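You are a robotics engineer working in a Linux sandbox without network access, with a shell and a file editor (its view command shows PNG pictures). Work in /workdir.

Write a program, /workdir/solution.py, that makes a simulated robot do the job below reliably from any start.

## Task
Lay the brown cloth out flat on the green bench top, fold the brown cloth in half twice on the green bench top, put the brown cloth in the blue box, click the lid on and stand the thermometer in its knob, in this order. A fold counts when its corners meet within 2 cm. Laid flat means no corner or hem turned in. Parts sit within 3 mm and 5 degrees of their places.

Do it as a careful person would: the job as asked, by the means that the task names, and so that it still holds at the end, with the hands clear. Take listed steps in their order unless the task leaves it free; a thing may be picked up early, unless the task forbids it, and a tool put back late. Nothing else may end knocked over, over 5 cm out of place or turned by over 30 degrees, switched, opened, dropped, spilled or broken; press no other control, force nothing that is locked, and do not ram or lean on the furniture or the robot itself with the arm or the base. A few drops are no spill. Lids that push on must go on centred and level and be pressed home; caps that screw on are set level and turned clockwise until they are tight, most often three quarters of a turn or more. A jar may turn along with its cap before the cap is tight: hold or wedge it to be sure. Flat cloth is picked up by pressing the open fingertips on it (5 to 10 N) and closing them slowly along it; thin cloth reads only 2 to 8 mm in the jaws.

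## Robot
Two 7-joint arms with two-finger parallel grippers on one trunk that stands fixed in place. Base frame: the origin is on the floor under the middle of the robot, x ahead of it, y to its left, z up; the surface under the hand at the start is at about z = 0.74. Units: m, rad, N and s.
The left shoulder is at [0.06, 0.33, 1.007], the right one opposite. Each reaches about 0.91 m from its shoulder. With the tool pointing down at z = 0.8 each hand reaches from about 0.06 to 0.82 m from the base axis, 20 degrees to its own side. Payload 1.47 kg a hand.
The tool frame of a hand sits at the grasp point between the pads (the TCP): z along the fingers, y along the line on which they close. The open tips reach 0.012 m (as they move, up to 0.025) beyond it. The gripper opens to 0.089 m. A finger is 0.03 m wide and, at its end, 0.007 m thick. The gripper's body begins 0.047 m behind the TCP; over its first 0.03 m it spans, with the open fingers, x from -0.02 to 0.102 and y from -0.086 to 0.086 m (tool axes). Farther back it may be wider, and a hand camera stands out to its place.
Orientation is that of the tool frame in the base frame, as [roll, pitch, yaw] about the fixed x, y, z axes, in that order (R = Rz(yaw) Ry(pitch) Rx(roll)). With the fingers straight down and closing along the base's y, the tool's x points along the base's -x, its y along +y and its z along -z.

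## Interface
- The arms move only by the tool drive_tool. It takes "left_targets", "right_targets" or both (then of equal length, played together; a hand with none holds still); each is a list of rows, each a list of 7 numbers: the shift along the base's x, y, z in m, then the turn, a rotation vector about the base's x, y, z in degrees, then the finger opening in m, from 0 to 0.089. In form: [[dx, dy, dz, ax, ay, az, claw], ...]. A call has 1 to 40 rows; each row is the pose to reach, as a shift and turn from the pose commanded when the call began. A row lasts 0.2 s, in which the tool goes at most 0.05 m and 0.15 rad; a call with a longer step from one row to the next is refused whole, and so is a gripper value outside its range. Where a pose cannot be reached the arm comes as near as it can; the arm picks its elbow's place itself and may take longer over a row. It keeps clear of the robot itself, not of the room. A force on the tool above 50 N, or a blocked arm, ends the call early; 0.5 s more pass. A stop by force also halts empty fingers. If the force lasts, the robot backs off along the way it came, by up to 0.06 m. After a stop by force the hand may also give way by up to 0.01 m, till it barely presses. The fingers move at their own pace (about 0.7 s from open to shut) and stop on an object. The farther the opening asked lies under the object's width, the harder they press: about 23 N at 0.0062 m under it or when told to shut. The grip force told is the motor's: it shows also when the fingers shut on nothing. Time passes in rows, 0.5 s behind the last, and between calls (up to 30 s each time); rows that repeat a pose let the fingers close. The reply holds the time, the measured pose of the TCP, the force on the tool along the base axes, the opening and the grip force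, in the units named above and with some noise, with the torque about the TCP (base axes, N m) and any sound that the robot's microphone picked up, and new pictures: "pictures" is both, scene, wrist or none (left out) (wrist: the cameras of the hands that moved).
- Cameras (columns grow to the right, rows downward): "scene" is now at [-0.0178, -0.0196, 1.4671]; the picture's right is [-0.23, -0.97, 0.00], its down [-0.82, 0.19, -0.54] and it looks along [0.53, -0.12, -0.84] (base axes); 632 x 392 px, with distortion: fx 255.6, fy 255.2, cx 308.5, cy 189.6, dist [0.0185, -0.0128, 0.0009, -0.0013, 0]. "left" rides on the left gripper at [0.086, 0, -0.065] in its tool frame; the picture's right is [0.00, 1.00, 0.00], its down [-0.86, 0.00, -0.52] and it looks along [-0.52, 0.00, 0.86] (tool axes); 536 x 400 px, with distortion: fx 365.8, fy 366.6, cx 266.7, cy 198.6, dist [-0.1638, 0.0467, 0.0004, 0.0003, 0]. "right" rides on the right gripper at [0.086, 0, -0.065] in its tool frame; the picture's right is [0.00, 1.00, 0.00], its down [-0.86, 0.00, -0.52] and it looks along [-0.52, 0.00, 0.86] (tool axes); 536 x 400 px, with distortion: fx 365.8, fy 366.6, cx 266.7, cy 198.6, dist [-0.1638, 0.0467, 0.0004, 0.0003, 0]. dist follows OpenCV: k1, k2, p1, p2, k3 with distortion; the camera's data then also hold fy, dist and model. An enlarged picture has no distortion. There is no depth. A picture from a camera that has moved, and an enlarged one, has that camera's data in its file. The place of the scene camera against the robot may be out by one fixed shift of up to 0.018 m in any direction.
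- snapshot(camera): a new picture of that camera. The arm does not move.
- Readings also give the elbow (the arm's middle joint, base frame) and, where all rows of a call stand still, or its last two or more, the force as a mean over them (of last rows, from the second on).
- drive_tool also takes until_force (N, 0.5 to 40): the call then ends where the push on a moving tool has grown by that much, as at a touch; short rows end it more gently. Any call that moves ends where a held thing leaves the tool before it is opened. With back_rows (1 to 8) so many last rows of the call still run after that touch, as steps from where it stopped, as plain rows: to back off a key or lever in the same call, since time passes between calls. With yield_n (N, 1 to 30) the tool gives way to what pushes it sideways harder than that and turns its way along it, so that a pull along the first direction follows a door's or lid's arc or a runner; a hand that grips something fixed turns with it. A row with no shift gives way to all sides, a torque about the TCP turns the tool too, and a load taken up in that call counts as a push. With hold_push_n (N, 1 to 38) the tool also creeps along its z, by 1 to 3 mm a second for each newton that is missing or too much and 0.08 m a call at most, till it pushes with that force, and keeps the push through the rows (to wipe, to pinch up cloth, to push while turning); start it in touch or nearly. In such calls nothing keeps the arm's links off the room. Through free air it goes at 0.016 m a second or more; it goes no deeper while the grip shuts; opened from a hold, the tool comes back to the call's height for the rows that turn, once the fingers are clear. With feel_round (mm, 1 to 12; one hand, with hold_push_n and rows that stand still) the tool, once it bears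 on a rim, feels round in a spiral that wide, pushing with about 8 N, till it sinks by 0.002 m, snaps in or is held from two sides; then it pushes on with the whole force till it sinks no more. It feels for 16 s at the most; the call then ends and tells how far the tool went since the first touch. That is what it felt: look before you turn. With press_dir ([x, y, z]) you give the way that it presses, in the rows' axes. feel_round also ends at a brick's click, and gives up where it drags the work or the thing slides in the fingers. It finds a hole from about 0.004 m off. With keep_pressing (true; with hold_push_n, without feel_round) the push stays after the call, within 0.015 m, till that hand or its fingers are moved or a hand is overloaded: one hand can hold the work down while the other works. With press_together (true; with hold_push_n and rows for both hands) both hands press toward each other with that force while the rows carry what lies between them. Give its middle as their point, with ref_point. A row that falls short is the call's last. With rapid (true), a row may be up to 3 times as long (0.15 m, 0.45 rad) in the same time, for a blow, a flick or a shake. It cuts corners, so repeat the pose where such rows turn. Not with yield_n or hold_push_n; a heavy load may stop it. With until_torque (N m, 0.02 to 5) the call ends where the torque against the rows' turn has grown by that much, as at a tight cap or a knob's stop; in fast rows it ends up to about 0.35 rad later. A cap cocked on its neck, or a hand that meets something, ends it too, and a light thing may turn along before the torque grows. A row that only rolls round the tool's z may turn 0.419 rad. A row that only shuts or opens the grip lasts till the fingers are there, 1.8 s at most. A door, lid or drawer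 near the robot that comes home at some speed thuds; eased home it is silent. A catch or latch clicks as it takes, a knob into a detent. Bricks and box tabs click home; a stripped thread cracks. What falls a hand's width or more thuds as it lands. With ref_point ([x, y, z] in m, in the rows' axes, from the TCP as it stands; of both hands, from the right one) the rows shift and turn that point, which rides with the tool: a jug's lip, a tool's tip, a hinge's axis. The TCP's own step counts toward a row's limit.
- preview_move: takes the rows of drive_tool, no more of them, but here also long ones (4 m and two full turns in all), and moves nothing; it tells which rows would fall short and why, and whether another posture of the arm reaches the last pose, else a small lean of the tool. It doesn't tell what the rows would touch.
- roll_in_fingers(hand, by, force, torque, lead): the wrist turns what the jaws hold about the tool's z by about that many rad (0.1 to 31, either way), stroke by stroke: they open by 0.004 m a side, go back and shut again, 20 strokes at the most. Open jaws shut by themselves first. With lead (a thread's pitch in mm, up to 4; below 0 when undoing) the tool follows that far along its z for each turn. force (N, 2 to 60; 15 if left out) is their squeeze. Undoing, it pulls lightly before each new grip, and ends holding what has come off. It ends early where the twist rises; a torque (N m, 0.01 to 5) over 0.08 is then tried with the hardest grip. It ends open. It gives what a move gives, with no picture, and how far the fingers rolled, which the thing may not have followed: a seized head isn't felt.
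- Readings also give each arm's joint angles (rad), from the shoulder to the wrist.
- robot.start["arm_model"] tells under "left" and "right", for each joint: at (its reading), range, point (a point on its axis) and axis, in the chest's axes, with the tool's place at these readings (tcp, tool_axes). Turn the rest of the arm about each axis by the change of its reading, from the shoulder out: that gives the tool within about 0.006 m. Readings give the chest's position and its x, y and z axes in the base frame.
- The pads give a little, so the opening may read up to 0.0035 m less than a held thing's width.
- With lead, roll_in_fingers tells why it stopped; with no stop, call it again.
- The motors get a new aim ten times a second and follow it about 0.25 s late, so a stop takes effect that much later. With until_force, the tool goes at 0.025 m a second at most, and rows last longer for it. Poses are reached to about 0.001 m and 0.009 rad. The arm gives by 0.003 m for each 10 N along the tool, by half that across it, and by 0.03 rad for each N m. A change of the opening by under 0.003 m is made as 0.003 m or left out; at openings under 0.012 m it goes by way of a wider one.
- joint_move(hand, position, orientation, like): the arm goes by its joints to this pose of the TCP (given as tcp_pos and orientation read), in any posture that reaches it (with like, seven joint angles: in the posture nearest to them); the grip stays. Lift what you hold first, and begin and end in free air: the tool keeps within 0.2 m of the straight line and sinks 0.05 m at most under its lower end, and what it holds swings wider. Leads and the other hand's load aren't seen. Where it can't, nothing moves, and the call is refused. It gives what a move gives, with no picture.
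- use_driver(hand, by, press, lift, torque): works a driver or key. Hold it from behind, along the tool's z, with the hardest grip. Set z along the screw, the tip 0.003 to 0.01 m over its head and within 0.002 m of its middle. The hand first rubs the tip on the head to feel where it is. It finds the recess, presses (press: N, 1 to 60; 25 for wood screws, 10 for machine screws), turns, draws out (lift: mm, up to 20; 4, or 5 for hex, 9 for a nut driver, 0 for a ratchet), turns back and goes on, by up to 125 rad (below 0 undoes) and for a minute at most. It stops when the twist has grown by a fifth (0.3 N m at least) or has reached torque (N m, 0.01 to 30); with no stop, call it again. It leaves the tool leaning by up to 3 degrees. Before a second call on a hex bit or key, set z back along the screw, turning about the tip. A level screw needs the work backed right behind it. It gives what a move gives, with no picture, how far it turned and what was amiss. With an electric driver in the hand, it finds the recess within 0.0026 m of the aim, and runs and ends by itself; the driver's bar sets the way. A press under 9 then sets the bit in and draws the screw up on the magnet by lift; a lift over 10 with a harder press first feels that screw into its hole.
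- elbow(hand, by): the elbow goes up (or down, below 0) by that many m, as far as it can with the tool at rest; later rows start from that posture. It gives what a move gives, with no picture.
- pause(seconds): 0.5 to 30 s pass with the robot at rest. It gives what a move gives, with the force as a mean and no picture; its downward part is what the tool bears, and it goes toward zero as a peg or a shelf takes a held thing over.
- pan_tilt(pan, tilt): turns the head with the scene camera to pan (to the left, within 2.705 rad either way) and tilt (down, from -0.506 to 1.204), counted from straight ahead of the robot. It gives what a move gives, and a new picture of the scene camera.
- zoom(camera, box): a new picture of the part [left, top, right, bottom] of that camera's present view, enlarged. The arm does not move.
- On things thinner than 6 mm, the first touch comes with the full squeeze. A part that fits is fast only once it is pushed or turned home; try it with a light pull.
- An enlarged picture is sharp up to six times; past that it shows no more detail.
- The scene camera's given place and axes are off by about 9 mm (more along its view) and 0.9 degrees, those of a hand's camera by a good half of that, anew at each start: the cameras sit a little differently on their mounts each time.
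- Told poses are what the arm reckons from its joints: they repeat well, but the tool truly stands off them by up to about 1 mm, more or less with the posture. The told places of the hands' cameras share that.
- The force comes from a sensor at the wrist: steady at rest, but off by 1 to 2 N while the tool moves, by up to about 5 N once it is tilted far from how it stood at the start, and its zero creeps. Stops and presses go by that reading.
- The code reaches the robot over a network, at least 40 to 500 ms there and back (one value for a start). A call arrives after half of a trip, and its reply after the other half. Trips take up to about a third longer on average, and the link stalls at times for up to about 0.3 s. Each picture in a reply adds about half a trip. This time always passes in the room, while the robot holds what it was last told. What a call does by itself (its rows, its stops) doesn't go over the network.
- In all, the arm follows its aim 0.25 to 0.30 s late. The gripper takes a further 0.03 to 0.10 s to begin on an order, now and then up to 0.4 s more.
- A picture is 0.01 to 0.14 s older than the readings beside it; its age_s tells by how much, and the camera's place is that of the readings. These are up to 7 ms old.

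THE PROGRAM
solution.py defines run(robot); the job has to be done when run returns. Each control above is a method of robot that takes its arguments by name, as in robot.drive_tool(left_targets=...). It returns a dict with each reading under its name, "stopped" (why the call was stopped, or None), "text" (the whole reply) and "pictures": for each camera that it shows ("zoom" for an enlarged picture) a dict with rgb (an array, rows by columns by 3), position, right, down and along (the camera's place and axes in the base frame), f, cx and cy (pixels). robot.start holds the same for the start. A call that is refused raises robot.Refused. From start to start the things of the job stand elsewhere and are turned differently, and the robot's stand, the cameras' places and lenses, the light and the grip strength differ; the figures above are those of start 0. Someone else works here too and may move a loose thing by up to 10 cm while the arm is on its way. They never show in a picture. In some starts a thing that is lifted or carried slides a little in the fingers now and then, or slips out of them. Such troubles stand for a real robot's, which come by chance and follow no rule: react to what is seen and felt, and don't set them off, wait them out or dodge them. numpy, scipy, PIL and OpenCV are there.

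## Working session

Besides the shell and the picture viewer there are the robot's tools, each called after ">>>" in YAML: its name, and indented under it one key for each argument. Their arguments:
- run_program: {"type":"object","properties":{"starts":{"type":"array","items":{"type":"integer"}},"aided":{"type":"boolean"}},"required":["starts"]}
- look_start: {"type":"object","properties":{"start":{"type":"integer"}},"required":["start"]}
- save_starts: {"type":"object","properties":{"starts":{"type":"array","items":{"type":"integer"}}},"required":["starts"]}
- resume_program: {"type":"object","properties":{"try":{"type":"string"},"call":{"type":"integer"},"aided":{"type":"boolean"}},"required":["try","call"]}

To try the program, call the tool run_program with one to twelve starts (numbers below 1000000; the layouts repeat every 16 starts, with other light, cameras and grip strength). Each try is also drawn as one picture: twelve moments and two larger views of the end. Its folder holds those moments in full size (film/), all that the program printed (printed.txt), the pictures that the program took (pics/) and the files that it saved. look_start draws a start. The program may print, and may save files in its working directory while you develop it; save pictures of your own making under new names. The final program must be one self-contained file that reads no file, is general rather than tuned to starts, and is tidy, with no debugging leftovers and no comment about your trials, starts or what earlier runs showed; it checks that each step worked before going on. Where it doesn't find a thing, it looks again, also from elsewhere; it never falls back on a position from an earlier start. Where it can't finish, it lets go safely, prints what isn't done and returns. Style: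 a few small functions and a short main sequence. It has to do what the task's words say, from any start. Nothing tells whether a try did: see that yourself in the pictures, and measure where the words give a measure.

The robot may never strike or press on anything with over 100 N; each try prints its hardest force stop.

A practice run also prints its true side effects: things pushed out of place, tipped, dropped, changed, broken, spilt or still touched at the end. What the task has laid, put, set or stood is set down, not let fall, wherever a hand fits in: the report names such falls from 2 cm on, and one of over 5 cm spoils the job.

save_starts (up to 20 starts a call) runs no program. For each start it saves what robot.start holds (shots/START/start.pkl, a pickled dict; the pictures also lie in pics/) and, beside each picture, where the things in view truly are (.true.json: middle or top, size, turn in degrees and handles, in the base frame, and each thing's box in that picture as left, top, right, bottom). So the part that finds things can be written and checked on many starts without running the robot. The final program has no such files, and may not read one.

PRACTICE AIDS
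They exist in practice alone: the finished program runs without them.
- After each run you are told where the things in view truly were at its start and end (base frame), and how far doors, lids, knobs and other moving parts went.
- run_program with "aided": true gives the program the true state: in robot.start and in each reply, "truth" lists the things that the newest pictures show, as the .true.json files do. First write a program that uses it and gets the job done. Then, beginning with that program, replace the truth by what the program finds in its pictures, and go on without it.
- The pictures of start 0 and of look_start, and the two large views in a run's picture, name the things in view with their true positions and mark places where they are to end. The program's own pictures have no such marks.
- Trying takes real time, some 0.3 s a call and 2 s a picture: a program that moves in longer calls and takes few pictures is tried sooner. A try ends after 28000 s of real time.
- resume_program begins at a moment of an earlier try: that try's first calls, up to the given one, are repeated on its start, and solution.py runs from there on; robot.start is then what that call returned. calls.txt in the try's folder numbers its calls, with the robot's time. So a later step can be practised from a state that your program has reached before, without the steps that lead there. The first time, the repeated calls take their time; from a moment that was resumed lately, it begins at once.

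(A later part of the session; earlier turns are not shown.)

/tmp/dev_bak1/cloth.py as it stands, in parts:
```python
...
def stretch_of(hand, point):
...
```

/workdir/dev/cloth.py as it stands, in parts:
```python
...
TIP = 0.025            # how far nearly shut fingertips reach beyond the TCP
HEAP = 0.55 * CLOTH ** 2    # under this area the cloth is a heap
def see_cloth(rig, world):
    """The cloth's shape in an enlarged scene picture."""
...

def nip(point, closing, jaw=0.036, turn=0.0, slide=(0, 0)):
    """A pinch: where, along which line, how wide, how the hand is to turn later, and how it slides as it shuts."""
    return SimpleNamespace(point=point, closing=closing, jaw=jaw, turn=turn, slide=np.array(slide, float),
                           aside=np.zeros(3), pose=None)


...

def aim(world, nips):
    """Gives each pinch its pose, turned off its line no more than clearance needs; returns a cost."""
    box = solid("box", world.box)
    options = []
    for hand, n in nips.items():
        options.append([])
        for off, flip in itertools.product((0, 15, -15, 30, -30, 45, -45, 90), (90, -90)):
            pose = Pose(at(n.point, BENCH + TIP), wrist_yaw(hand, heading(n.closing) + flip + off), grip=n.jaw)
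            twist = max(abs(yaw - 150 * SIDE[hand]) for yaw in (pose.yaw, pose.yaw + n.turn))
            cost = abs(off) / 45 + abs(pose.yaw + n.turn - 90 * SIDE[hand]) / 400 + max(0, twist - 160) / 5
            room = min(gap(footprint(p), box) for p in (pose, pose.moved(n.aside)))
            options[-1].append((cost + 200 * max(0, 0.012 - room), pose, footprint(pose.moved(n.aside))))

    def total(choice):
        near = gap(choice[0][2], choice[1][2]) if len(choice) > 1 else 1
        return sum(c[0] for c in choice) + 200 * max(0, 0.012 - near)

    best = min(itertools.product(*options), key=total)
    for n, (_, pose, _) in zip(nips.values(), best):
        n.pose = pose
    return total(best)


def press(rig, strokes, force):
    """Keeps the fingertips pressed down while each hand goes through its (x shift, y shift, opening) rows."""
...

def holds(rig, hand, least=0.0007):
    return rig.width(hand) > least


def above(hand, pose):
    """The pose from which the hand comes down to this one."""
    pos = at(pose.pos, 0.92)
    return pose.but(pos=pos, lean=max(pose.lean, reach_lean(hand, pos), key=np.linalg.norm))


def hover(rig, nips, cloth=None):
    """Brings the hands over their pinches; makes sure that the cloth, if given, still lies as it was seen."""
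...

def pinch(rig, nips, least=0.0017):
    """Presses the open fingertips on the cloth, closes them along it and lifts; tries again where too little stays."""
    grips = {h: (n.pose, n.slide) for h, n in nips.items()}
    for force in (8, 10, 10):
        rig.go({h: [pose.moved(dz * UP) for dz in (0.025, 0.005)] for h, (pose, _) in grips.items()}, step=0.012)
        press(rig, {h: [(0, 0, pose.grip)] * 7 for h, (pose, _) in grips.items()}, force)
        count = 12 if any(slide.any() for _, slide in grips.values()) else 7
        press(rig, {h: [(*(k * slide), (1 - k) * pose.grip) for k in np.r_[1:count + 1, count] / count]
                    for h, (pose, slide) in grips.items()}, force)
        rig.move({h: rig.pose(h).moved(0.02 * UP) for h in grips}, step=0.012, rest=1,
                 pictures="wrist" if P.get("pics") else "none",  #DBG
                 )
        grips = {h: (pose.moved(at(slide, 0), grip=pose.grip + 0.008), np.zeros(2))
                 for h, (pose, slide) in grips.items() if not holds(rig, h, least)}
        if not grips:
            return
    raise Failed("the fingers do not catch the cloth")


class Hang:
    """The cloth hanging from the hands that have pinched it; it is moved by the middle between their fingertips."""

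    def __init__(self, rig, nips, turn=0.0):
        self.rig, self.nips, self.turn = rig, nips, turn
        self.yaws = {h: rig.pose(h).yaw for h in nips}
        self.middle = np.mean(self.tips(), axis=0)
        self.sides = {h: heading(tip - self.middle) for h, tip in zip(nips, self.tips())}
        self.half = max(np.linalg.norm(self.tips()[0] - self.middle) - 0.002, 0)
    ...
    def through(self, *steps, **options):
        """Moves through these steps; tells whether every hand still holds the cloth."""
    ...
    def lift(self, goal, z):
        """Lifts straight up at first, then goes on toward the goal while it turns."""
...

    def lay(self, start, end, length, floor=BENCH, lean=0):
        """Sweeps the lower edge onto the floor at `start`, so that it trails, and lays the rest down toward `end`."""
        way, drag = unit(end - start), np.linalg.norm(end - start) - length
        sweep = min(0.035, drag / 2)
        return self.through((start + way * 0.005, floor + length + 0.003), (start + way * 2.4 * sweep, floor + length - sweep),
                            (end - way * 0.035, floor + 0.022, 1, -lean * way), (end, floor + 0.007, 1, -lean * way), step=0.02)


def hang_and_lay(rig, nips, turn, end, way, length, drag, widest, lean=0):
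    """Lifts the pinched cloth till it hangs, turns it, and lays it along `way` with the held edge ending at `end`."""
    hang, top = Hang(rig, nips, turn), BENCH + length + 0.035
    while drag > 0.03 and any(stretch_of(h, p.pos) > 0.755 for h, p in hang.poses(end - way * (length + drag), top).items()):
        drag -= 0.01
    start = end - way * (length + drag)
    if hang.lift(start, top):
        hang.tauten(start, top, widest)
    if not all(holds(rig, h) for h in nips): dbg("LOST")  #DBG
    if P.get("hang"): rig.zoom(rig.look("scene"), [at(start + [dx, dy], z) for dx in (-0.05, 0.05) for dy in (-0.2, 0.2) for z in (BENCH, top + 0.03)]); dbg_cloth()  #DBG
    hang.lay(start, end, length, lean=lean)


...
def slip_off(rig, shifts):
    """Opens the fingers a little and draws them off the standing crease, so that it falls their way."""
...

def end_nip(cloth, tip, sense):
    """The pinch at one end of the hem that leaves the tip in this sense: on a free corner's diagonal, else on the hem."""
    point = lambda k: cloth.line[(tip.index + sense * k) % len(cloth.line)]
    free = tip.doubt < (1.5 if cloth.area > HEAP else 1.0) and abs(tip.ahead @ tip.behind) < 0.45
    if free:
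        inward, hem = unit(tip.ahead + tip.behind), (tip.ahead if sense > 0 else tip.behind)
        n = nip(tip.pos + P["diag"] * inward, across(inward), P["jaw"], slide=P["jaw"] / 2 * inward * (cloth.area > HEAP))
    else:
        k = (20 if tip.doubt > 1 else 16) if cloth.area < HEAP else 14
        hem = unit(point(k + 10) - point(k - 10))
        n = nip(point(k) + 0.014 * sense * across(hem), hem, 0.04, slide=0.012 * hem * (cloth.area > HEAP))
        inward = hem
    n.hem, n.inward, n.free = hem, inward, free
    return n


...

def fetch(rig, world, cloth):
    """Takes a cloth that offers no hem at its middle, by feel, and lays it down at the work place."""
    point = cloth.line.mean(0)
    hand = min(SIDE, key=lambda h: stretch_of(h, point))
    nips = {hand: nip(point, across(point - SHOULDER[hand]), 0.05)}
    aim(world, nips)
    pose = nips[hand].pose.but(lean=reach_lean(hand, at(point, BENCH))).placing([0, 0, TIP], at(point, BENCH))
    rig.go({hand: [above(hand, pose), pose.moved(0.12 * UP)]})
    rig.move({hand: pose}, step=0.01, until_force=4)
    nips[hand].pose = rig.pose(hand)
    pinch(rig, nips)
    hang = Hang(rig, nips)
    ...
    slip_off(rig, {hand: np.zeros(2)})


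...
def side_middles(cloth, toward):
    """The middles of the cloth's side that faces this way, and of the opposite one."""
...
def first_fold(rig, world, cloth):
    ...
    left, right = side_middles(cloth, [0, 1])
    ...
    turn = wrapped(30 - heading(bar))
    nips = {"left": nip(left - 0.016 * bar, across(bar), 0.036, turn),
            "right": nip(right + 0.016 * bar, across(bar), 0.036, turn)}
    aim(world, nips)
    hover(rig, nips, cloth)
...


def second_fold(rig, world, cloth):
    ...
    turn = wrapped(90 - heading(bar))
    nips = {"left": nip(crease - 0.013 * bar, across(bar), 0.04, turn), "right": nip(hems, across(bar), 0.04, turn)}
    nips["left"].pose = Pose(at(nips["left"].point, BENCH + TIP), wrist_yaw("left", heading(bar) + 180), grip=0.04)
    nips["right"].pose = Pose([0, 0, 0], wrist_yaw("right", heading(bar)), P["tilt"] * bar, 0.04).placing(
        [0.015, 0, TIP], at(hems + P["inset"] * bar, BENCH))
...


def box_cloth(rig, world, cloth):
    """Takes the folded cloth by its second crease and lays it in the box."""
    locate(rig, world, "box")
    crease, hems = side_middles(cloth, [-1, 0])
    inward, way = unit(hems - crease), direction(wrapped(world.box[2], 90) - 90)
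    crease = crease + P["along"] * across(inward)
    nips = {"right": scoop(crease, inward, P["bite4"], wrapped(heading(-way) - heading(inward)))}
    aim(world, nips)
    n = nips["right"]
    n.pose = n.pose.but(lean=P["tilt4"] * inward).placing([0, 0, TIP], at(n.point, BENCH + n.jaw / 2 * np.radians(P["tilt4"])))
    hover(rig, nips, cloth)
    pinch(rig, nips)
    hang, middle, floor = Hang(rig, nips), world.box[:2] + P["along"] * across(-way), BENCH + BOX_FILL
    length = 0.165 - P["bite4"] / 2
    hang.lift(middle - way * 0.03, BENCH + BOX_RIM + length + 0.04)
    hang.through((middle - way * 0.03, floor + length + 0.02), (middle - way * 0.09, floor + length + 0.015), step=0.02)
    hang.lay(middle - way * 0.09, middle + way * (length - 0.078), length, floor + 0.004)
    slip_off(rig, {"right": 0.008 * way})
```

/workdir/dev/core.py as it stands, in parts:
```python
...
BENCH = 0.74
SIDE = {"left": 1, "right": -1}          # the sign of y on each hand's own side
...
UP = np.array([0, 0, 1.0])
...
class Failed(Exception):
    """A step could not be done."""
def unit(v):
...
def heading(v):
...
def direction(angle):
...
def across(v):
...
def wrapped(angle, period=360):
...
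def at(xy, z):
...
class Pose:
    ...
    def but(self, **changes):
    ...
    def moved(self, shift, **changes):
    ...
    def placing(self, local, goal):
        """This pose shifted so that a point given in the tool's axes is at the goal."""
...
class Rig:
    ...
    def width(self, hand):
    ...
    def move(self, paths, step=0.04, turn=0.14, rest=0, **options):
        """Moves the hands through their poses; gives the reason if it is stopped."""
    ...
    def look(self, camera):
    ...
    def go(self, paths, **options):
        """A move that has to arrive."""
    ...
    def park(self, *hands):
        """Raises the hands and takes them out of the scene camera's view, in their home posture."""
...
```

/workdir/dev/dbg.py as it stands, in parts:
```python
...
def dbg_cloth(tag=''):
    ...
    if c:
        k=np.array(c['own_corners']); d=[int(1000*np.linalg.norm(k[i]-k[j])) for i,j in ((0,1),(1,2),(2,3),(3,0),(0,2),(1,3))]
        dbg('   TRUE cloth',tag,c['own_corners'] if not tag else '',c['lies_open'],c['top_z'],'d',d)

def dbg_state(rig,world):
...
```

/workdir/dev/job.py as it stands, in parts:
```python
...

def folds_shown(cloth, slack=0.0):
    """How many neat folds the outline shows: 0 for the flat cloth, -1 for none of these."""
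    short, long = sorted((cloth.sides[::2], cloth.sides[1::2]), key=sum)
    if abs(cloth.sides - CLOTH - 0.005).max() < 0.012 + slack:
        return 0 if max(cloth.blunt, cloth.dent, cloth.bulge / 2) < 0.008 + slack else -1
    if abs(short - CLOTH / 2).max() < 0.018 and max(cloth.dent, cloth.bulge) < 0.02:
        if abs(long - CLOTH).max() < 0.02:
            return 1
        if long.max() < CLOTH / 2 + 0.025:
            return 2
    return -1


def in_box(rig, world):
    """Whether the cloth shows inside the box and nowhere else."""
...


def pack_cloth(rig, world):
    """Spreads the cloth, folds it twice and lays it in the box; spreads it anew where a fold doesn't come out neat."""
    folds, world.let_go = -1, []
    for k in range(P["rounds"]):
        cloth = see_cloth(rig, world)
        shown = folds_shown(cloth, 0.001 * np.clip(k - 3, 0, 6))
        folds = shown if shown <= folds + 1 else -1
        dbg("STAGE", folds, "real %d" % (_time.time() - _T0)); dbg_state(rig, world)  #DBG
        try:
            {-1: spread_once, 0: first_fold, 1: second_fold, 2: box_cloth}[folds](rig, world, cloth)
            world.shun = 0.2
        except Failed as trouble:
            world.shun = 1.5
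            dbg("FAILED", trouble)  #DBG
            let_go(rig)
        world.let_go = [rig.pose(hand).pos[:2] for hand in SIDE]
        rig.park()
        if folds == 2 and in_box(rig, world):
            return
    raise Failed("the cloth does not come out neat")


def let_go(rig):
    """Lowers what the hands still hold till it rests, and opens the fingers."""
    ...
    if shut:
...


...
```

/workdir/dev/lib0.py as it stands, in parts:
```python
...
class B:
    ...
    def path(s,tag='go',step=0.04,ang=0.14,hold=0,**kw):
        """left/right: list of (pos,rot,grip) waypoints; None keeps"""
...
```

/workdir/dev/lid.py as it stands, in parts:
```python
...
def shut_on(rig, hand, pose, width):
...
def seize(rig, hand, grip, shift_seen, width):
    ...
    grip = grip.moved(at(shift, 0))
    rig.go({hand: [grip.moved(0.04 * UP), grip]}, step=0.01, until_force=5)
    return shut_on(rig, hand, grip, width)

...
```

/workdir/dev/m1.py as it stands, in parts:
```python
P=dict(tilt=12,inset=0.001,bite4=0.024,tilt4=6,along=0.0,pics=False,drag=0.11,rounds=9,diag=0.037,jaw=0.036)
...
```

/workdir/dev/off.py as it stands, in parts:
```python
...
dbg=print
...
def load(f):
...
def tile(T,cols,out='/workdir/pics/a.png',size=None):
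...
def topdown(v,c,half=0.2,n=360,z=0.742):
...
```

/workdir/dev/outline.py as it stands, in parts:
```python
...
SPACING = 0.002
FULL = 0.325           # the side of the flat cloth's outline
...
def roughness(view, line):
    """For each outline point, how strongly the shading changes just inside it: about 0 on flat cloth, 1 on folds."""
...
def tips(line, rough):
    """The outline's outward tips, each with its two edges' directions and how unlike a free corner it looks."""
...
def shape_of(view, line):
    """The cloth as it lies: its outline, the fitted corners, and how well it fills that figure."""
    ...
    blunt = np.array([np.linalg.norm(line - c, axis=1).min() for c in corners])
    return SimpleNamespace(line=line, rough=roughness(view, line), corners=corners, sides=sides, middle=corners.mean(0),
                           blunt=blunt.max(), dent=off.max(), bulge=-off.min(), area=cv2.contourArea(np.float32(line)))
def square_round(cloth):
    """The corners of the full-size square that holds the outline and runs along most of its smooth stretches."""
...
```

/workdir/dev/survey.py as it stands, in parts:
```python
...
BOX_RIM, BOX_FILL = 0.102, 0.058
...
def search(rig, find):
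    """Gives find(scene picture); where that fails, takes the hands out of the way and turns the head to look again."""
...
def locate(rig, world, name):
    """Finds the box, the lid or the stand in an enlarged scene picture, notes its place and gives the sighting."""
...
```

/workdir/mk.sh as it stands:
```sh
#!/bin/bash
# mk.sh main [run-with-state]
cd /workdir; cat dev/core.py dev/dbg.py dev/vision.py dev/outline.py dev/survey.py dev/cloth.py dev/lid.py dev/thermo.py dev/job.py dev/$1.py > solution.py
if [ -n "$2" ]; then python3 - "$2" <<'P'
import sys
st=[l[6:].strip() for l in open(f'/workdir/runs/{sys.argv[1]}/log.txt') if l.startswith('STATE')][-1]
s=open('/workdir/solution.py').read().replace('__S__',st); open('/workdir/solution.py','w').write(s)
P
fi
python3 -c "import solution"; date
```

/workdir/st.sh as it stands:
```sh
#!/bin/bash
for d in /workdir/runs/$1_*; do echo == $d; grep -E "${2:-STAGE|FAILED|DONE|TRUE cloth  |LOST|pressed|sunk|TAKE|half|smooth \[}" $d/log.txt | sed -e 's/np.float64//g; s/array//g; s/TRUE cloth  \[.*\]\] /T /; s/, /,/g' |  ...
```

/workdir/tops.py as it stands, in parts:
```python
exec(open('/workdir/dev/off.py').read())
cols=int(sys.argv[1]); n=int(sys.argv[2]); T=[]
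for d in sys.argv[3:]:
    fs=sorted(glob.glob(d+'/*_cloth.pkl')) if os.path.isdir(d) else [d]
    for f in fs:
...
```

View /workdir/pics/a.png

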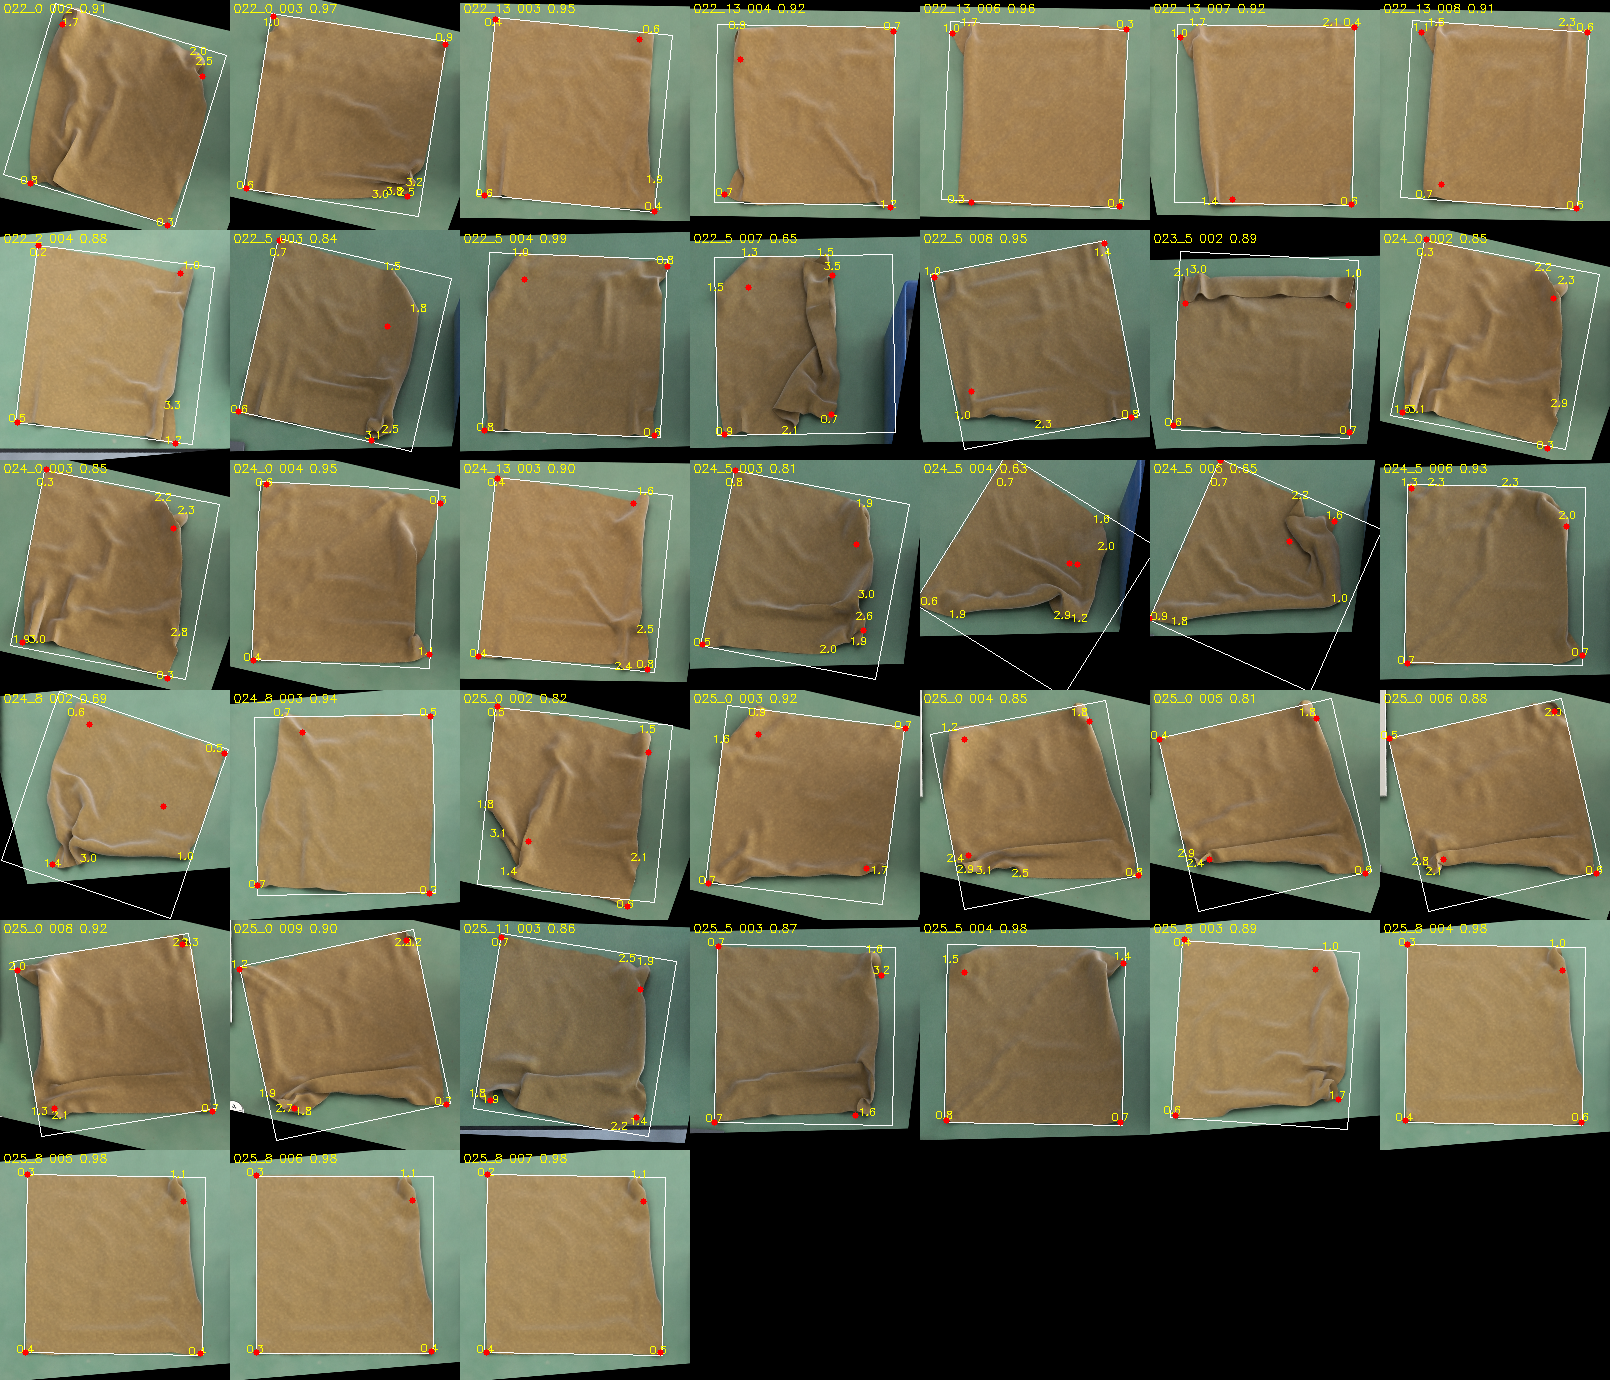

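```bash
cd /workdir && for d in runs/024_* runs/025_*; do echo == $d; grep -E "TRUE cloth  |^\[[0-9]+\] pinch<spread|SEEN" $d/log.txt | sed -e 's/np.float64//g; s/array//g; s/, /,/g' | python3 -c "
import sys,re
o=''
for l in sys.stdin:
    if 'TRUE' in l:
        z=[int(round((float(x)-0.741)*1000)) for x in re.findall(r',(0\.7\d*)\]',l)]; o+=' -> z%s %s'%(z,re.search(r'\]\] (\S+)',l).group(1))
    elif 'SEEN' in l: print(o, re.search(r'blunt.*',l).group(0)); o=''
    else: o+=' '+'/'.join(re.findall(r' w(0\.\d+)',l))
"; done
```

```text
== runs/024_start0
 -> z[0, 1, 0, 1] 0.33 blunt [0.0114 0.0143 0.0079 0.0132] ragged 0.0229 area 0.355
 0.0 0.0034 0.0023 -> z[] 0.16 -> z[0, 0, 1, 1] 0.82 blunt [0.0169 0.0071 0.0091 0.0097] ragged 0.0171 area 0.849
 -> z[0, 0, 1, 1] 0.82 blunt [0.0169 0.007  0.0093 0.0095] ragged 0.0168 area 0.849
 0.0015/0.0027 -> z[52, 52] 0.12 -> z[2, 9, 0, 0] 0.91 blunt [0.0024 0.0133 0.0055 0.005 ] ragged 0.0305 area 0.953
 0.0008/0.0023 0.0027 -> z[44, 44] 0.15 -> z[0, 13, 3, 0] 0.98 blunt [0.0038 0.0027 0.0003 0.0033] ragged 0.0112 area 1.030
== runs/024_start13
 -> z[0, 3, 0, 1] 0.33 blunt [0.0174 0.0617 0.0199 0.0227] ragged 0.0576 area 0.340
 0.0023 0.0023 -> z[56] 0.14 -> z[2, 0, 11, 0] 0.86 blunt [0.0026 0.0087 0.0021 0.0028] ragged 0.0142 area 0.900
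 0.0021/0.0013 0.0023 -> z[33, 46] 0.12 -> z[0, 0, 10, 0] 0.97 blunt [0.0006 0.0014 0.0032 0.0048] ragged 0.0076 area 1.028
 0.0013/0.0023 0.0023 -> z[41, 31] 0.17 -> z[1, 0, 1, 0] 0.98 blunt [0.0007 0.0027 0.0027 0.0047] ragged 0.0052 area 1.024
 0.0023/0.0013 0.0023 -> z[40] 0.15 -> z[1, 0, 2, 3] 0.99 blunt [0.0025 0.0024 0.0007 0.0042] ragged 0.0035 area 1.032
== runs/024_start5
 -> z[0, 8, 0, 1] 0.3 blunt [0.0248 0.0361 0.0139 0.0261] ragged 0.0400 area 0.317
 0.0023 0.0023 -> z[46] 0.13 -> z[6, 0, 0, 1] 0.77 blunt [0.0237 0.0134 0.0012 0.0041] ragged 0.0254 area 0.809
 0.0/0.0031 0.0023 -> z[] 0.13 -> z[5, 0, 1, 0] 0.62 blunt [0.0359 0.0153 0.0006 0.0082] ragged 0.0613 area 0.632
 0.0013/0.0023 0.0023 -> z[] 0.18 -> z[5, 7, 0, 0] 0.63 blunt [0.0038 0.0194 0.0027 0.0162] ragged 0.0300 area 0.645
 0.0021/0.0008 0.0023 -> z[52, 54] 0.14 -> z[5, 13, 0, 0] 0.88 blunt [0.0034 0.0251 0.0025 0.006 ] ragged 0.0214 area 0.927
== runs/024_start8
 -> z[0, 2, 0, 1] 0.31 blunt [0.0294 0.0317 0.0096 0.0206] ragged 0.0363 area 0.334
 0.0 0.0 0.0037 0.0 0.0019 -> z[] 0.11 -> z[0, 5, 0, 0] 0.66 blunt [0.0004 0.0068 0.0105 0.0457] ragged 0.0422 area 0.689
 0.0037/0.0015 -> z[16, 39] 0.15 -> z[4, 3, 0, 0] 0.9 blunt [0.0048 0.0086 0.0017 0.0111] ragged 0.0096 area 0.944
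 0.0015/0.0019 -> z[8, 50] 0.13 -> z[4, 34, 17, 0] 0.31 blunt [0.0044 0.0056 0.0022 0.0418] ragged 0.0390 area 0.330
 0.0037 0.0 0.0 0.0 -> z[4, 35, 18, 0] 0.31 blunt [0.0365 0.0013 0.0037 0.0012] ragged 0.0338 area 0.316
== runs/025_start0
 -> z[0, 1, 0, 1] 0.33 blunt 0.0164 dent 0.0193 bulge 0.0228 area 0.356
 0.0023 0.0023 -> z[0, 1, 0, 0] 0.79 blunt 0.0353 dent 0.0403 bulge 0.0079 area 0.817
 0.0027/0.0023 -> z[0, 0, 2, 0] 0.89 blunt 0.0402 dent 0.0284 bulge 0.0123 area 0.922
 0.0/0.0027 0.0023 -> z[0, 1, 0, 0] 0.82 blunt 0.0246 dent 0.0209 bulge 0.0089 area 0.854
 0.0027/0.0023 -> z[0, 1, 0, 2] 0.78 blunt 0.0260 dent 0.0116 bulge 0.0621 area 0.809
 0.0011/0.0027 0.0061 -> z[0, 16, 1, 5] 0.85 blunt 0.0167 dent 0.0111 bulge 0.0519 area 0.879
 0.003/0.0023 -> z[0, 8, 1, 7] 0.97 blunt 0.0244 dent 0.0173 bulge 0.0067 area 1.013
 0.0015/0.0027 0.0049 -> z[0, 8, 1, 5] 0.87 blunt 0.0142 dent 0.0099 bulge 0.0375 area 0.916
 0.0/0.0027 0.0023 -> z[0, 8, 0, 6] 0.87 blunt 0.0221 dent 0.0326 bulge 0.0074 area 0.896
== runs/025_start11
 -> z[0, 0, 0, 1] 0.31 blunt 0.0260 dent 0.0418 bulge 0.0163 area 0.348
 0.0025 0.0 0.0017 0.0025 -> z[10, 1, 1, 0] 0.82 blunt 0.0286 dent 0.0265 bulge 0.0078 area 0.858
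 0.002/0.0025 -> z[6, 16, 0, 0] 0.97 blunt 0.0247 dent 0.0225 bulge 0.0066 area 1.016
 0.0025/0.0025 -> z[7, 8, 1, 0] 0.99 blunt 0.0064 dent 0.0061 bulge 0.0043 area 1.032
 -> z[0, 9, 2, 0] 0.51 blunt 0.0041 dent 0.0029 bulge 0.0072 area 0.521
 -> z[0, 14, 3, 0] 0.33 blunt 0.0451 dent 0.0414 bulge 0.0259 area 0.342
 0.0028 0.0 0.0017 0.0017 -> z[0, 7, 3, 0] 0.33 blunt 0.0468 dent 0.0294 bulge 0.0197 area 0.341
 0.0025 0.0 0.0 0.0 -> z[0, 12, 19, 0] 0.32 blunt 0.0439 dent 0.0332 bulge 0.0222 area 0.325
 0.0025 0.0 0.0 0.0 -> z[10, 6, 6, 0] 0.33 blunt 0.0441 dent 0.0425 bulge 0.0222 area 0.339
== runs/025_start5
 -> z[0, 8, 0, 1] 0.3 blunt 0.0389 dent 0.0403 bulge 0.0163 area 0.317
 0.0016 0.0083 0.0023 -> z[5, 3, 17, 4] 0.84 blunt 0.0054 dent 0.0084 bulge 0.0075 area 0.870
 0.0029/0.0023 -> z[15, 0, 9, 9] 0.93 blunt 0.0266 dent 0.0184 bulge 0.0239 area 0.980
 0.0029/0.0021 -> z[15, 0, 7, 10] 0.97 blunt 0.0066 dent 0.0045 bulge 0.0040 area 1.024
 -> z[0, 5, 13, 2] 0.51 blunt 0.0041 dent 0.0029 bulge 0.0068 area 0.518
 -> z[0, 7, 0, 0] 0.26 blunt 0.0097 dent 0.0090 bulge 0.0067 area 0.265
== runs/025_start8
 -> z[0, 2, 0, 1] 0.31 blunt 0.0316 dent 0.0363 bulge 0.0185 area 0.334
 0.0012 0.0025 0.0 0.0015 0.0015 -> z[0, 5, 1, 1] 0.41 blunt 0.0314 dent 0.0256 bulge 0.0129 area 0.438
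 0.0028/0.0037 -> z[0, 6, 14, 2] 0.85 blunt 0.0301 dent 0.0239 bulge 0.0092 area 0.888
 0.0019/0.0019 -> z[0, 0, 12, 5] 0.92 blunt 0.0110 dent 0.0072 bulge 0.0055 area 0.978
 0.0025/0.0031 -> z[0, 0, 14, 3] 0.93 blunt 0.0067 dent 0.0048 bulge 0.0053 area 0.976
 0.0019/0.0031 -> z[0, 0, 15, 3] 0.93 blunt 0.0099 dent 0.0059 bulge 0.0047 area 0.980
 0.0028/0.0031 -> z[0, 0, 16, 3] 0.92 blunt 0.0087 dent 0.0057 bulge 0.0045 area 0.977
 0.0028/0.0019 -> z[3, 11, 17, 1] 0.98 blunt 0.0054 dent 0.0053 bulge 0.0074 area 1.032
 -> z[4, 13, 19, 3] 0.51 blunt 0.0041 dent 0.0029 bulge 0.0063 area 0.519
```

```bash
cd /workdir && python3 - <<'E'
import re
s=open('dev/cloth.py').read()
def rep(a,b):
    global s
    assert a in s,a
    s=s.replace(a,b)
def between(a,b,new):
    global s
    i,j=s.index(a),s.index(b); s=s[:i]+new+s[j:]

between('def nip(','def aim(','''def nip(point, closing, jaw=0.036, turn=0.0, slide=(0, 0), again=(0, 0), plies=2):
    """A pinch: where, along which line and how wide; how the hand is to turn later, slides as it shuts and shifts
    for another try; and how many plies it has to catch."""
    return SimpleNamespace(point=point, closing=closing, jaw=jaw, turn=turn, slide=np.array(slide, float),
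                           again=np.array(again, float), plies=plies, aside=np.zeros(3), pose=None)


''')
between('def holds(','def above(','''def holds(rig, hand, plies=1):
    return rig.width(hand) > 0.00082 * plies


''')
between('def pinch(','class Hang','''def pinch(rig, nips, tries=3):
    """Presses the open fingertips on the cloth, closes them along it and lifts; tries again where too little stays."""
    grips = {h: (n.pose, n.slide) for h, n in nips.items()}
    for force in (8, 10, 10)[:tries]:
        rig.go({h: [pose.moved(dz * UP) for dz in (0.025, 0.005)] for h, (pose, _) in grips.items()}, step=0.012)
        press(rig, {h: [(0, 0, pose.grip)] * 7 for h, (pose, _) in grips.items()}, force)
        count = 12 if any(slide.any() for _, slide in grips.values()) else 7
        press(rig, {h: [(*(k * slide), (1 - k) * pose.grip) for k in np.r_[1:count + 1, count] / count]
                    for h, (pose, slide) in grips.items()}, force)
        rig.move({h: rig.pose(h).moved(0.02 * UP) for h in grips}, step=0.012, rest=1,
                 pictures="wrist" if P.get("pics") else "none",  #DBG
                 )
        grips = {h: (pose.moved(at(slide + nips[h].again, 0), grip=pose.grip + 0.006), np.zeros(2))
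                 for h, (pose, slide) in grips.items() if not holds(rig, h, nips[h].plies)}
        if not grips:
            return
    raise Failed("the fingers do not catch the cloth")


''')
between('    def lay(self','def hang_and_lay','''    def lay(self, start, end, length, lean=0):
        """Sweeps the lower edge onto the bench at `start`, so that it trails, and lays the rest down toward `end`."""
        way, drag = unit(end - start), np.linalg.norm(end - start) - length
        sweep = min(0.035, drag / 2)
        return self.through((start + way * 0.005, BENCH + length + 0.003), (start + way * 2.4 * sweep, BENCH + length - sweep),
                            (end - way * 0.035, BENCH + 0.022, 1, -lean * way), (end, BENCH + 0.007, 1, -lean * way), step=0.02)


''')
between('def end_nip(','def fetch(','''def corner_nip(tip, hem, slide):
    """A pinch on the diagonal of a free corner."""
    inward = unit(tip.ahead + tip.behind)
    n = nip(tip.pos + P["diag"] * inward, across(inward), P["jaw"], slide=slide * P["jaw"] / 2 * inward, again=0.004 * inward)
    n.hem, n.inward, n.free = hem, inward, True
    return n


def hem_nip(edge, hem, inward, slide):
    """A pinch just inside a hem, closing along it."""
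    n = nip(edge + 0.014 * inward, hem, 0.04, slide=slide * 0.012 * hem, again=0.012 * inward)
    n.hem, n.inward, n.free = hem, hem, False
    return n


def heap_ends(cloth):
    """Pairs of pinches at tips of a heap, each with how unlike the two ends of one hem they look."""
    line, hull = cloth.line, cv2.convexHull(np.float32(cloth.line))

    def end(tip, sense):
        if tip.doubt < 1 and abs(tip.ahead @ tip.behind) < 0.45:
            return corner_nip(tip, tip.ahead if sense > 0 else tip.behind, False)
        before, edge, after = (line[(tip.index + sense * k) % len(line)] for k in (10, 20, 30))
        return hem_nip(edge, unit(after - before), sense * across(unit(after - before)), False)

    for a, b in itertools.permutations(cloth.tips, 2):
        between = np.arange(a.index, a.index + (b.index - a.index) % len(line)) % len(line)
        notch = max(cv2.pointPolygonTest(hull, (float(x), float(y)), True) for x, y in line[between])
        if len(between) * SPACING < 0.45:
            yield (min(a.doubt, 1.8) + min(b.doubt, 1.8) + 8 * abs(len(between) * SPACING - 0.29) + 60 * notch
                   + 6 * cloth.rough[between].mean(), end(a, 1), end(b, -1))


def square_ends(cloth):
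    """Pairs of pinches on each side of a spread cloth, with a cost: a sound hem opposite a tucked one costs least."""
    square, runs = square_round(cloth), np.arange(0, FULL, 0.005)

    def nearest(corner, hem):
        distances = np.linalg.norm((corner + runs[:, None] * hem)[:, None] - cloth.line, axis=2)
        return distances.min(1), distances.argmin(1)

    def end(corner, hem, inward):
        for tip in cloth.tips:
            if np.linalg.norm(tip.pos - corner) < 0.016 and tip.doubt < 1.5 and unit(tip.ahead + tip.behind) @ unit(hem + inward) > 0.95:
                return tip.doubt / 2, corner_nip(tip, hem, True)
        depth, index = nearest(corner, hem)
        costs = {k: 0.5 + 8 * runs[k] + 80 * depth[k - 7:k + 5].max() + 2 * cloth.rough[index[k - 6:k + 6]].mean() for k in range(7, 28)}
        k = min(costs, key=costs.get)
        return costs[k], hem_nip(cloth.line[index[k]], hem, inward, True)

    hems = [unit(square[k - 3] - square[k]) for k in range(4)]
    lacks = [min(nearest(corner, hem)[0].mean(), 0.03) for corner, hem in zip(square, hems)]
    for k, hem in enumerate(hems):
        (first, a), (second, b) = end(square[k], hem, across(hem)), end(square[k - 3], -hem, across(hem))
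        yield first + second + 80 * (lacks[k] - lacks[k - 2]), a, b


def hem_plans(world, cloth):
    """Ways to take the cloth by both ends of one hem, as (cost, pinches, turn, way), the likeliest first."""
    pairs = [(cost + 4, a, b) for cost, a, b in heap_ends(cloth)] + (list(square_ends(cloth)) if cloth.area > HEAP else [])
    plans = []
    for cost, *ends in pairs:
        cost += sum(world.shun for n in ends for p in world.let_go if np.linalg.norm(n.point - p) < 0.05)
        span = ends[0].point - ends[1].point
        if np.linalg.norm(span) < 0.08:
            continue
        for hands, way in ((("left", "right"), -1), (("right", "left"), 1)):
            nips = {h: SimpleNamespace(**vars(n)) for h, n in zip(hands, ends)}
            turn = wrapped(90 - heading(nips["left"].point - nips["right"].point))
            for h, n in nips.items():
                n.turn = turn + wrapped(-90 * SIDE[h] - heading(n.hem) - turn)
            if np.linalg.norm(span) < 0.175:
                first = int(ends[1].free > ends[0].free)
                nips[hands[first]].aside = at((0.2 * unit(span) - span) * (1 - 2 * first), 0.02)
            reach = max(stretch_of(h, n.point) for h, n in nips.items())
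            if abs(turn) < 115 and reach < 0.715:
                plans.append((cost + reach + abs(turn) / 300, nips, turn, np.array([way, 0.0])))
    plans = [(cost + aim(world, nips), nips, *rest) for cost, nips, *rest in sorted(plans, key=lambda p: p[0])[:6]]
    return sorted(plans, key=lambda p: p[0])


''')
rep('''    nips = {"left": nip(left - 0.016 * bar, across(bar), 0.036, turn),
            "right": nip(right + 0.016 * bar, across(bar), 0.036, turn)}
''','''    nips = {hand: nip(end - 0.016 * SIDE[hand] * bar - P["off"] * across(bar), across(bar), 0.036, turn)
            for hand, end in zip(SIDE, (left, right))}
''')
rep('''    nips = {"left": nip(crease - 0.013 * bar, across(bar), 0.04, turn), "right": nip(hems, across(bar), 0.04, turn)}
''','''    nips = {"left": nip(crease - 0.013 * bar, across(bar), 0.04, turn),
            "right": nip(hems, across(bar), 0.04, turn, again=-0.003 * bar, plies=4)}
''')
s=s[:s.index('def box_cloth(')]+'''def box_cloth(rig, world, cloth):
    """Takes the folded cloth by its second crease and draws it over the rim into the box.

    One finger holds the layers down while the other pushes the crease toward it, so that all of them arch up."""
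    locate(rig, world, "box")
    crease, hems = side_middles(cloth, [-1, 0])
    inward, way = unit(hems - crease), direction(wrapped(world.box[2], 90) - 90)
    bite, jaw = P["bite4"], P["bite4"] + 0.012
    nips = {"right": nip(crease + (bite - jaw / 2) * inward, inward, jaw, wrapped(heading(-way) - heading(inward)),
                         slide=jaw / 2 * inward, plies=4)}
    aim(world, nips)
    n = nips["right"]
    n.pose = n.pose.but(lean=6 * inward).placing([0, 0, TIP], at(n.point, BENCH + 0.0025))
    hover(rig, nips, cloth)
    pinch(rig, nips, tries=1)
    hang, middle = Hang(rig, nips), world.box[:2]
    hang.lift(middle - 0.2 * way, BENCH + 0.18)
    hang.through((middle - 0.06 * way, BENCH + 0.15), (middle + 0.02 * way, BENCH + 0.11),
                 (middle + (0.096 - bite) * way, BENCH + BOX_FILL + 0.012), step=0.02)
    slip_off(rig, {"right": 0.012 * way})
'''
open('dev/cloth.py','w').write(s)

s=open('dev/outline.py').read()
rep('''    return SimpleNamespace(line=line, rough=roughness(view, line), corners''','''    rough = roughness(view, line)
    return SimpleNamespace(line=line, rough=rough, tips=tips(line, rough), corners''')
open('dev/outline.py','w').write(s)

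s=open('dev/lid.py').read()
rep('''    rig.go({hand: [grip.moved(0.04 * UP), grip]}, step=0.01, until_force=5)
    return shut_on(rig, hand, grip, width)''','''    rig.move({hand: [grip.moved(0.04 * UP), grip]}, step=0.01, until_force=5)
    short = rig.pose(hand).pos[2] - grip.pos[2]
    if short > 0.004:
        raise Failed("the fingers come down on something")
    return shut_on(rig, hand, grip.moved(max(short, 0) * UP), width)''')
open('dev/lid.py','w').write(s)

s=open('dev/job.py').read()
between('def folds_shown(','def in_box(','''def folds_shown(cloth, slack=0.0):
    """How many neat folds the outline shows: 0 for the flat cloth, -1 for none of these."""
    short, long = sorted((cloth.sides[::2], cloth.sides[1::2]), key=sum)
    if abs(cloth.sides - FULL).max() < 0.012 + slack:
        return 0 if max(cloth.blunt, cloth.dent, cloth.bulge / 2) < 0.008 + slack else -1
    if abs(short - 0.159).max() < 0.014 + slack and max(cloth.dent, cloth.bulge) < 0.015 + slack:
        if abs(long - FULL).max() < 0.017 + slack:
            return 1
        if long.max() < 0.178 + slack:
            return 2
    return -1


''')
between('def pack_cloth(','def let_go(','''def pack_cloth(rig, world):
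    """Spreads the cloth, folds it twice and lays it in the box; spreads it anew where a fold doesn't come out neat."""
    folds, area, world.let_go = -1, 0, []
    for k in range(P["rounds"]):
        cloth = see_cloth(rig, world)
        shown = folds_shown(cloth, 0.001 * np.clip(k - 5, 0, 10))
        folds = shown if shown <= folds + 1 else -1
        world.shun, area = 0.1 if cloth.area > area + 0.002 else 1.0, cloth.area
        dbg("STAGE", folds, "real %d" % (_time.time() - _T0)); dbg_state(rig, world)  #DBG
        try:
            {-1: spread_once, 0: first_fold, 1: second_fold, 2: box_cloth}[folds](rig, world, cloth)
        except Failed as trouble:
            dbg("FAILED", trouble)  #DBG
            let_go(rig)
        world.let_go = [rig.pose(hand).pos[:2] for hand in SIDE]
        rig.park()
        if folds == 2 and in_box(rig, world):
            return
    raise Failed("the cloth does not come out neat")


''')
open('dev/job.py','w').write(s)
s=open('dev/m1.py').read()
s=re.sub(r'P=dict\(.*\)','P=dict(tilt=12,inset=0.001,bite4=0.034,off=0.003,pics=False,drag=0.11,rounds=11,diag=0.037,jaw=0.036)',s,1)
open('dev/m1.py','w').write(s)
E
cat > /tmp/plans.py <<'E'
exec(open('/workdir/dev/off.py').read()); P=dict(diag=0.037,jaw=0.036)
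T=[]
for d in sys.argv[3:]:
  for f in (sorted(glob.glob(d+'/*_cloth.pkl')) if os.path.isdir(d) else [d]):
    sts=[l[6:] for l in open(os.path.dirname(f)+'/log.txt') if l.startswith('STATE')]
    if not sts: continue
    w=SimpleNamespace(**{k:np.array(v) for k,v in eval(sts[-1])['world'].items()}); w.let_go=[]
    v,line,tr=load(f); cl=shape_of(v,line); n=int(sys.argv[2])
    if os.environ.get('SPREAD') and (cl.area<HEAP or folds_shown(cl)==0): continue
    c=(line.min(0)+line.max(0))/2; half=max(0.12,np.ptp(line,axis=0).max()/2+0.02); im=topdown(v,c,half,n)
    px=lambda P:(int((c[1]+half-P[1])/(2*half)*n),int((c[0]+half-P[0])/(2*half)*n))
    for p in tr['own_corners'] if tr else []: cv2.circle(im,px(p),2,(255,255,255),-1)
    pl=hem_plans(w,cl) if folds_shown(cl)<0 else []
    if pl:
        for h,k in pl[0][1].items():
            e=direction(k.pose.yaw+90)*k.jaw/2
            for s in(1,-1): cv2.line(im,px(k.point+s*e+0.015*across(unit(e))),px(k.point+s*e-0.015*across(unit(e))),(255,0,0) if h=='left' else (0,0,255),2)
    cv2.putText(im,f.split('/')[-2].replace('_start','_')+' '+f.split('/')[-1][:3]+' %d %s'%(folds_shown(cl),'%.1f'%pl[0][0] if pl else ''),(3,12),0,0.4,(255,255,0),1); T.append(im)
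tile(T,int(sys.argv[1]))
E
SPREAD=1 python3 /tmp/plans.py 8 200 runs/02[2-5]_*
```

```text
<stdin>:220: DeprecationWarning: 'count' is passed as positional argument
```

View /workdir/pics/a.png

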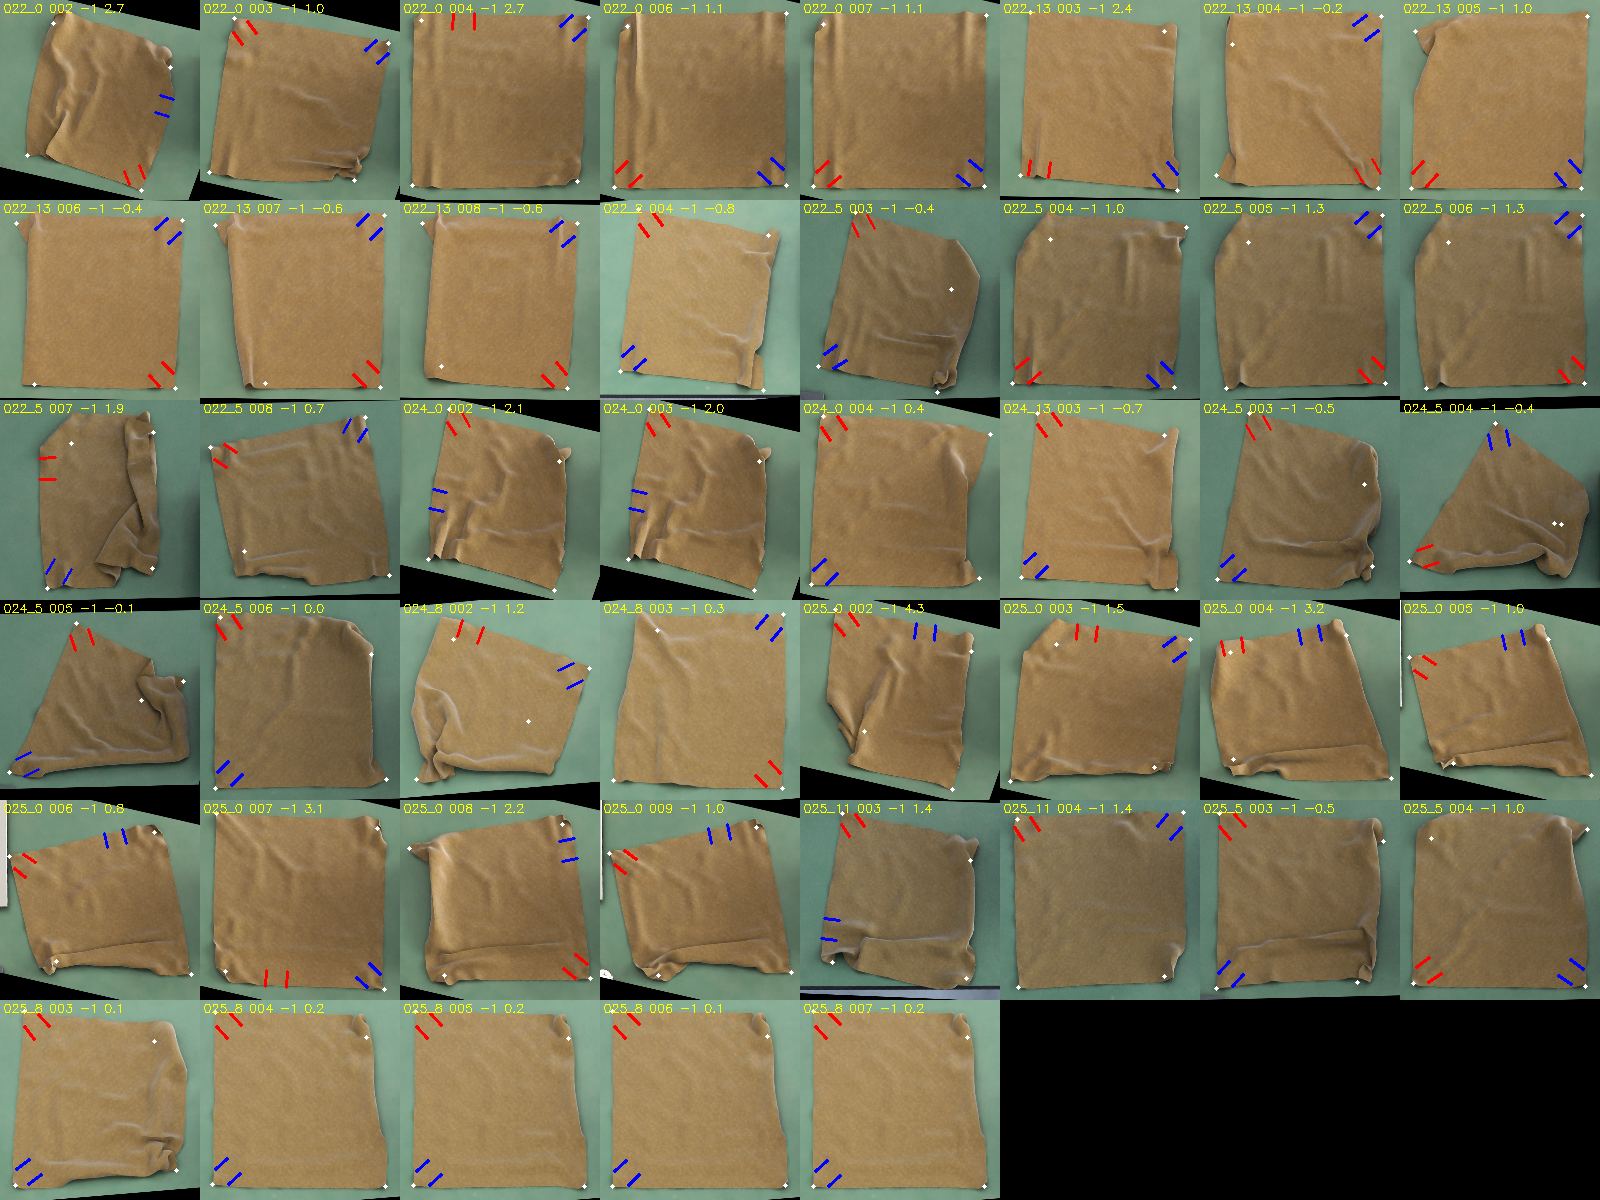

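```bash
cd /workdir && ./mk.sh m1 && python3 -m pyflakes solution.py 2>/dev/null | head
```

```text
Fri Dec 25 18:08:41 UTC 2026
```

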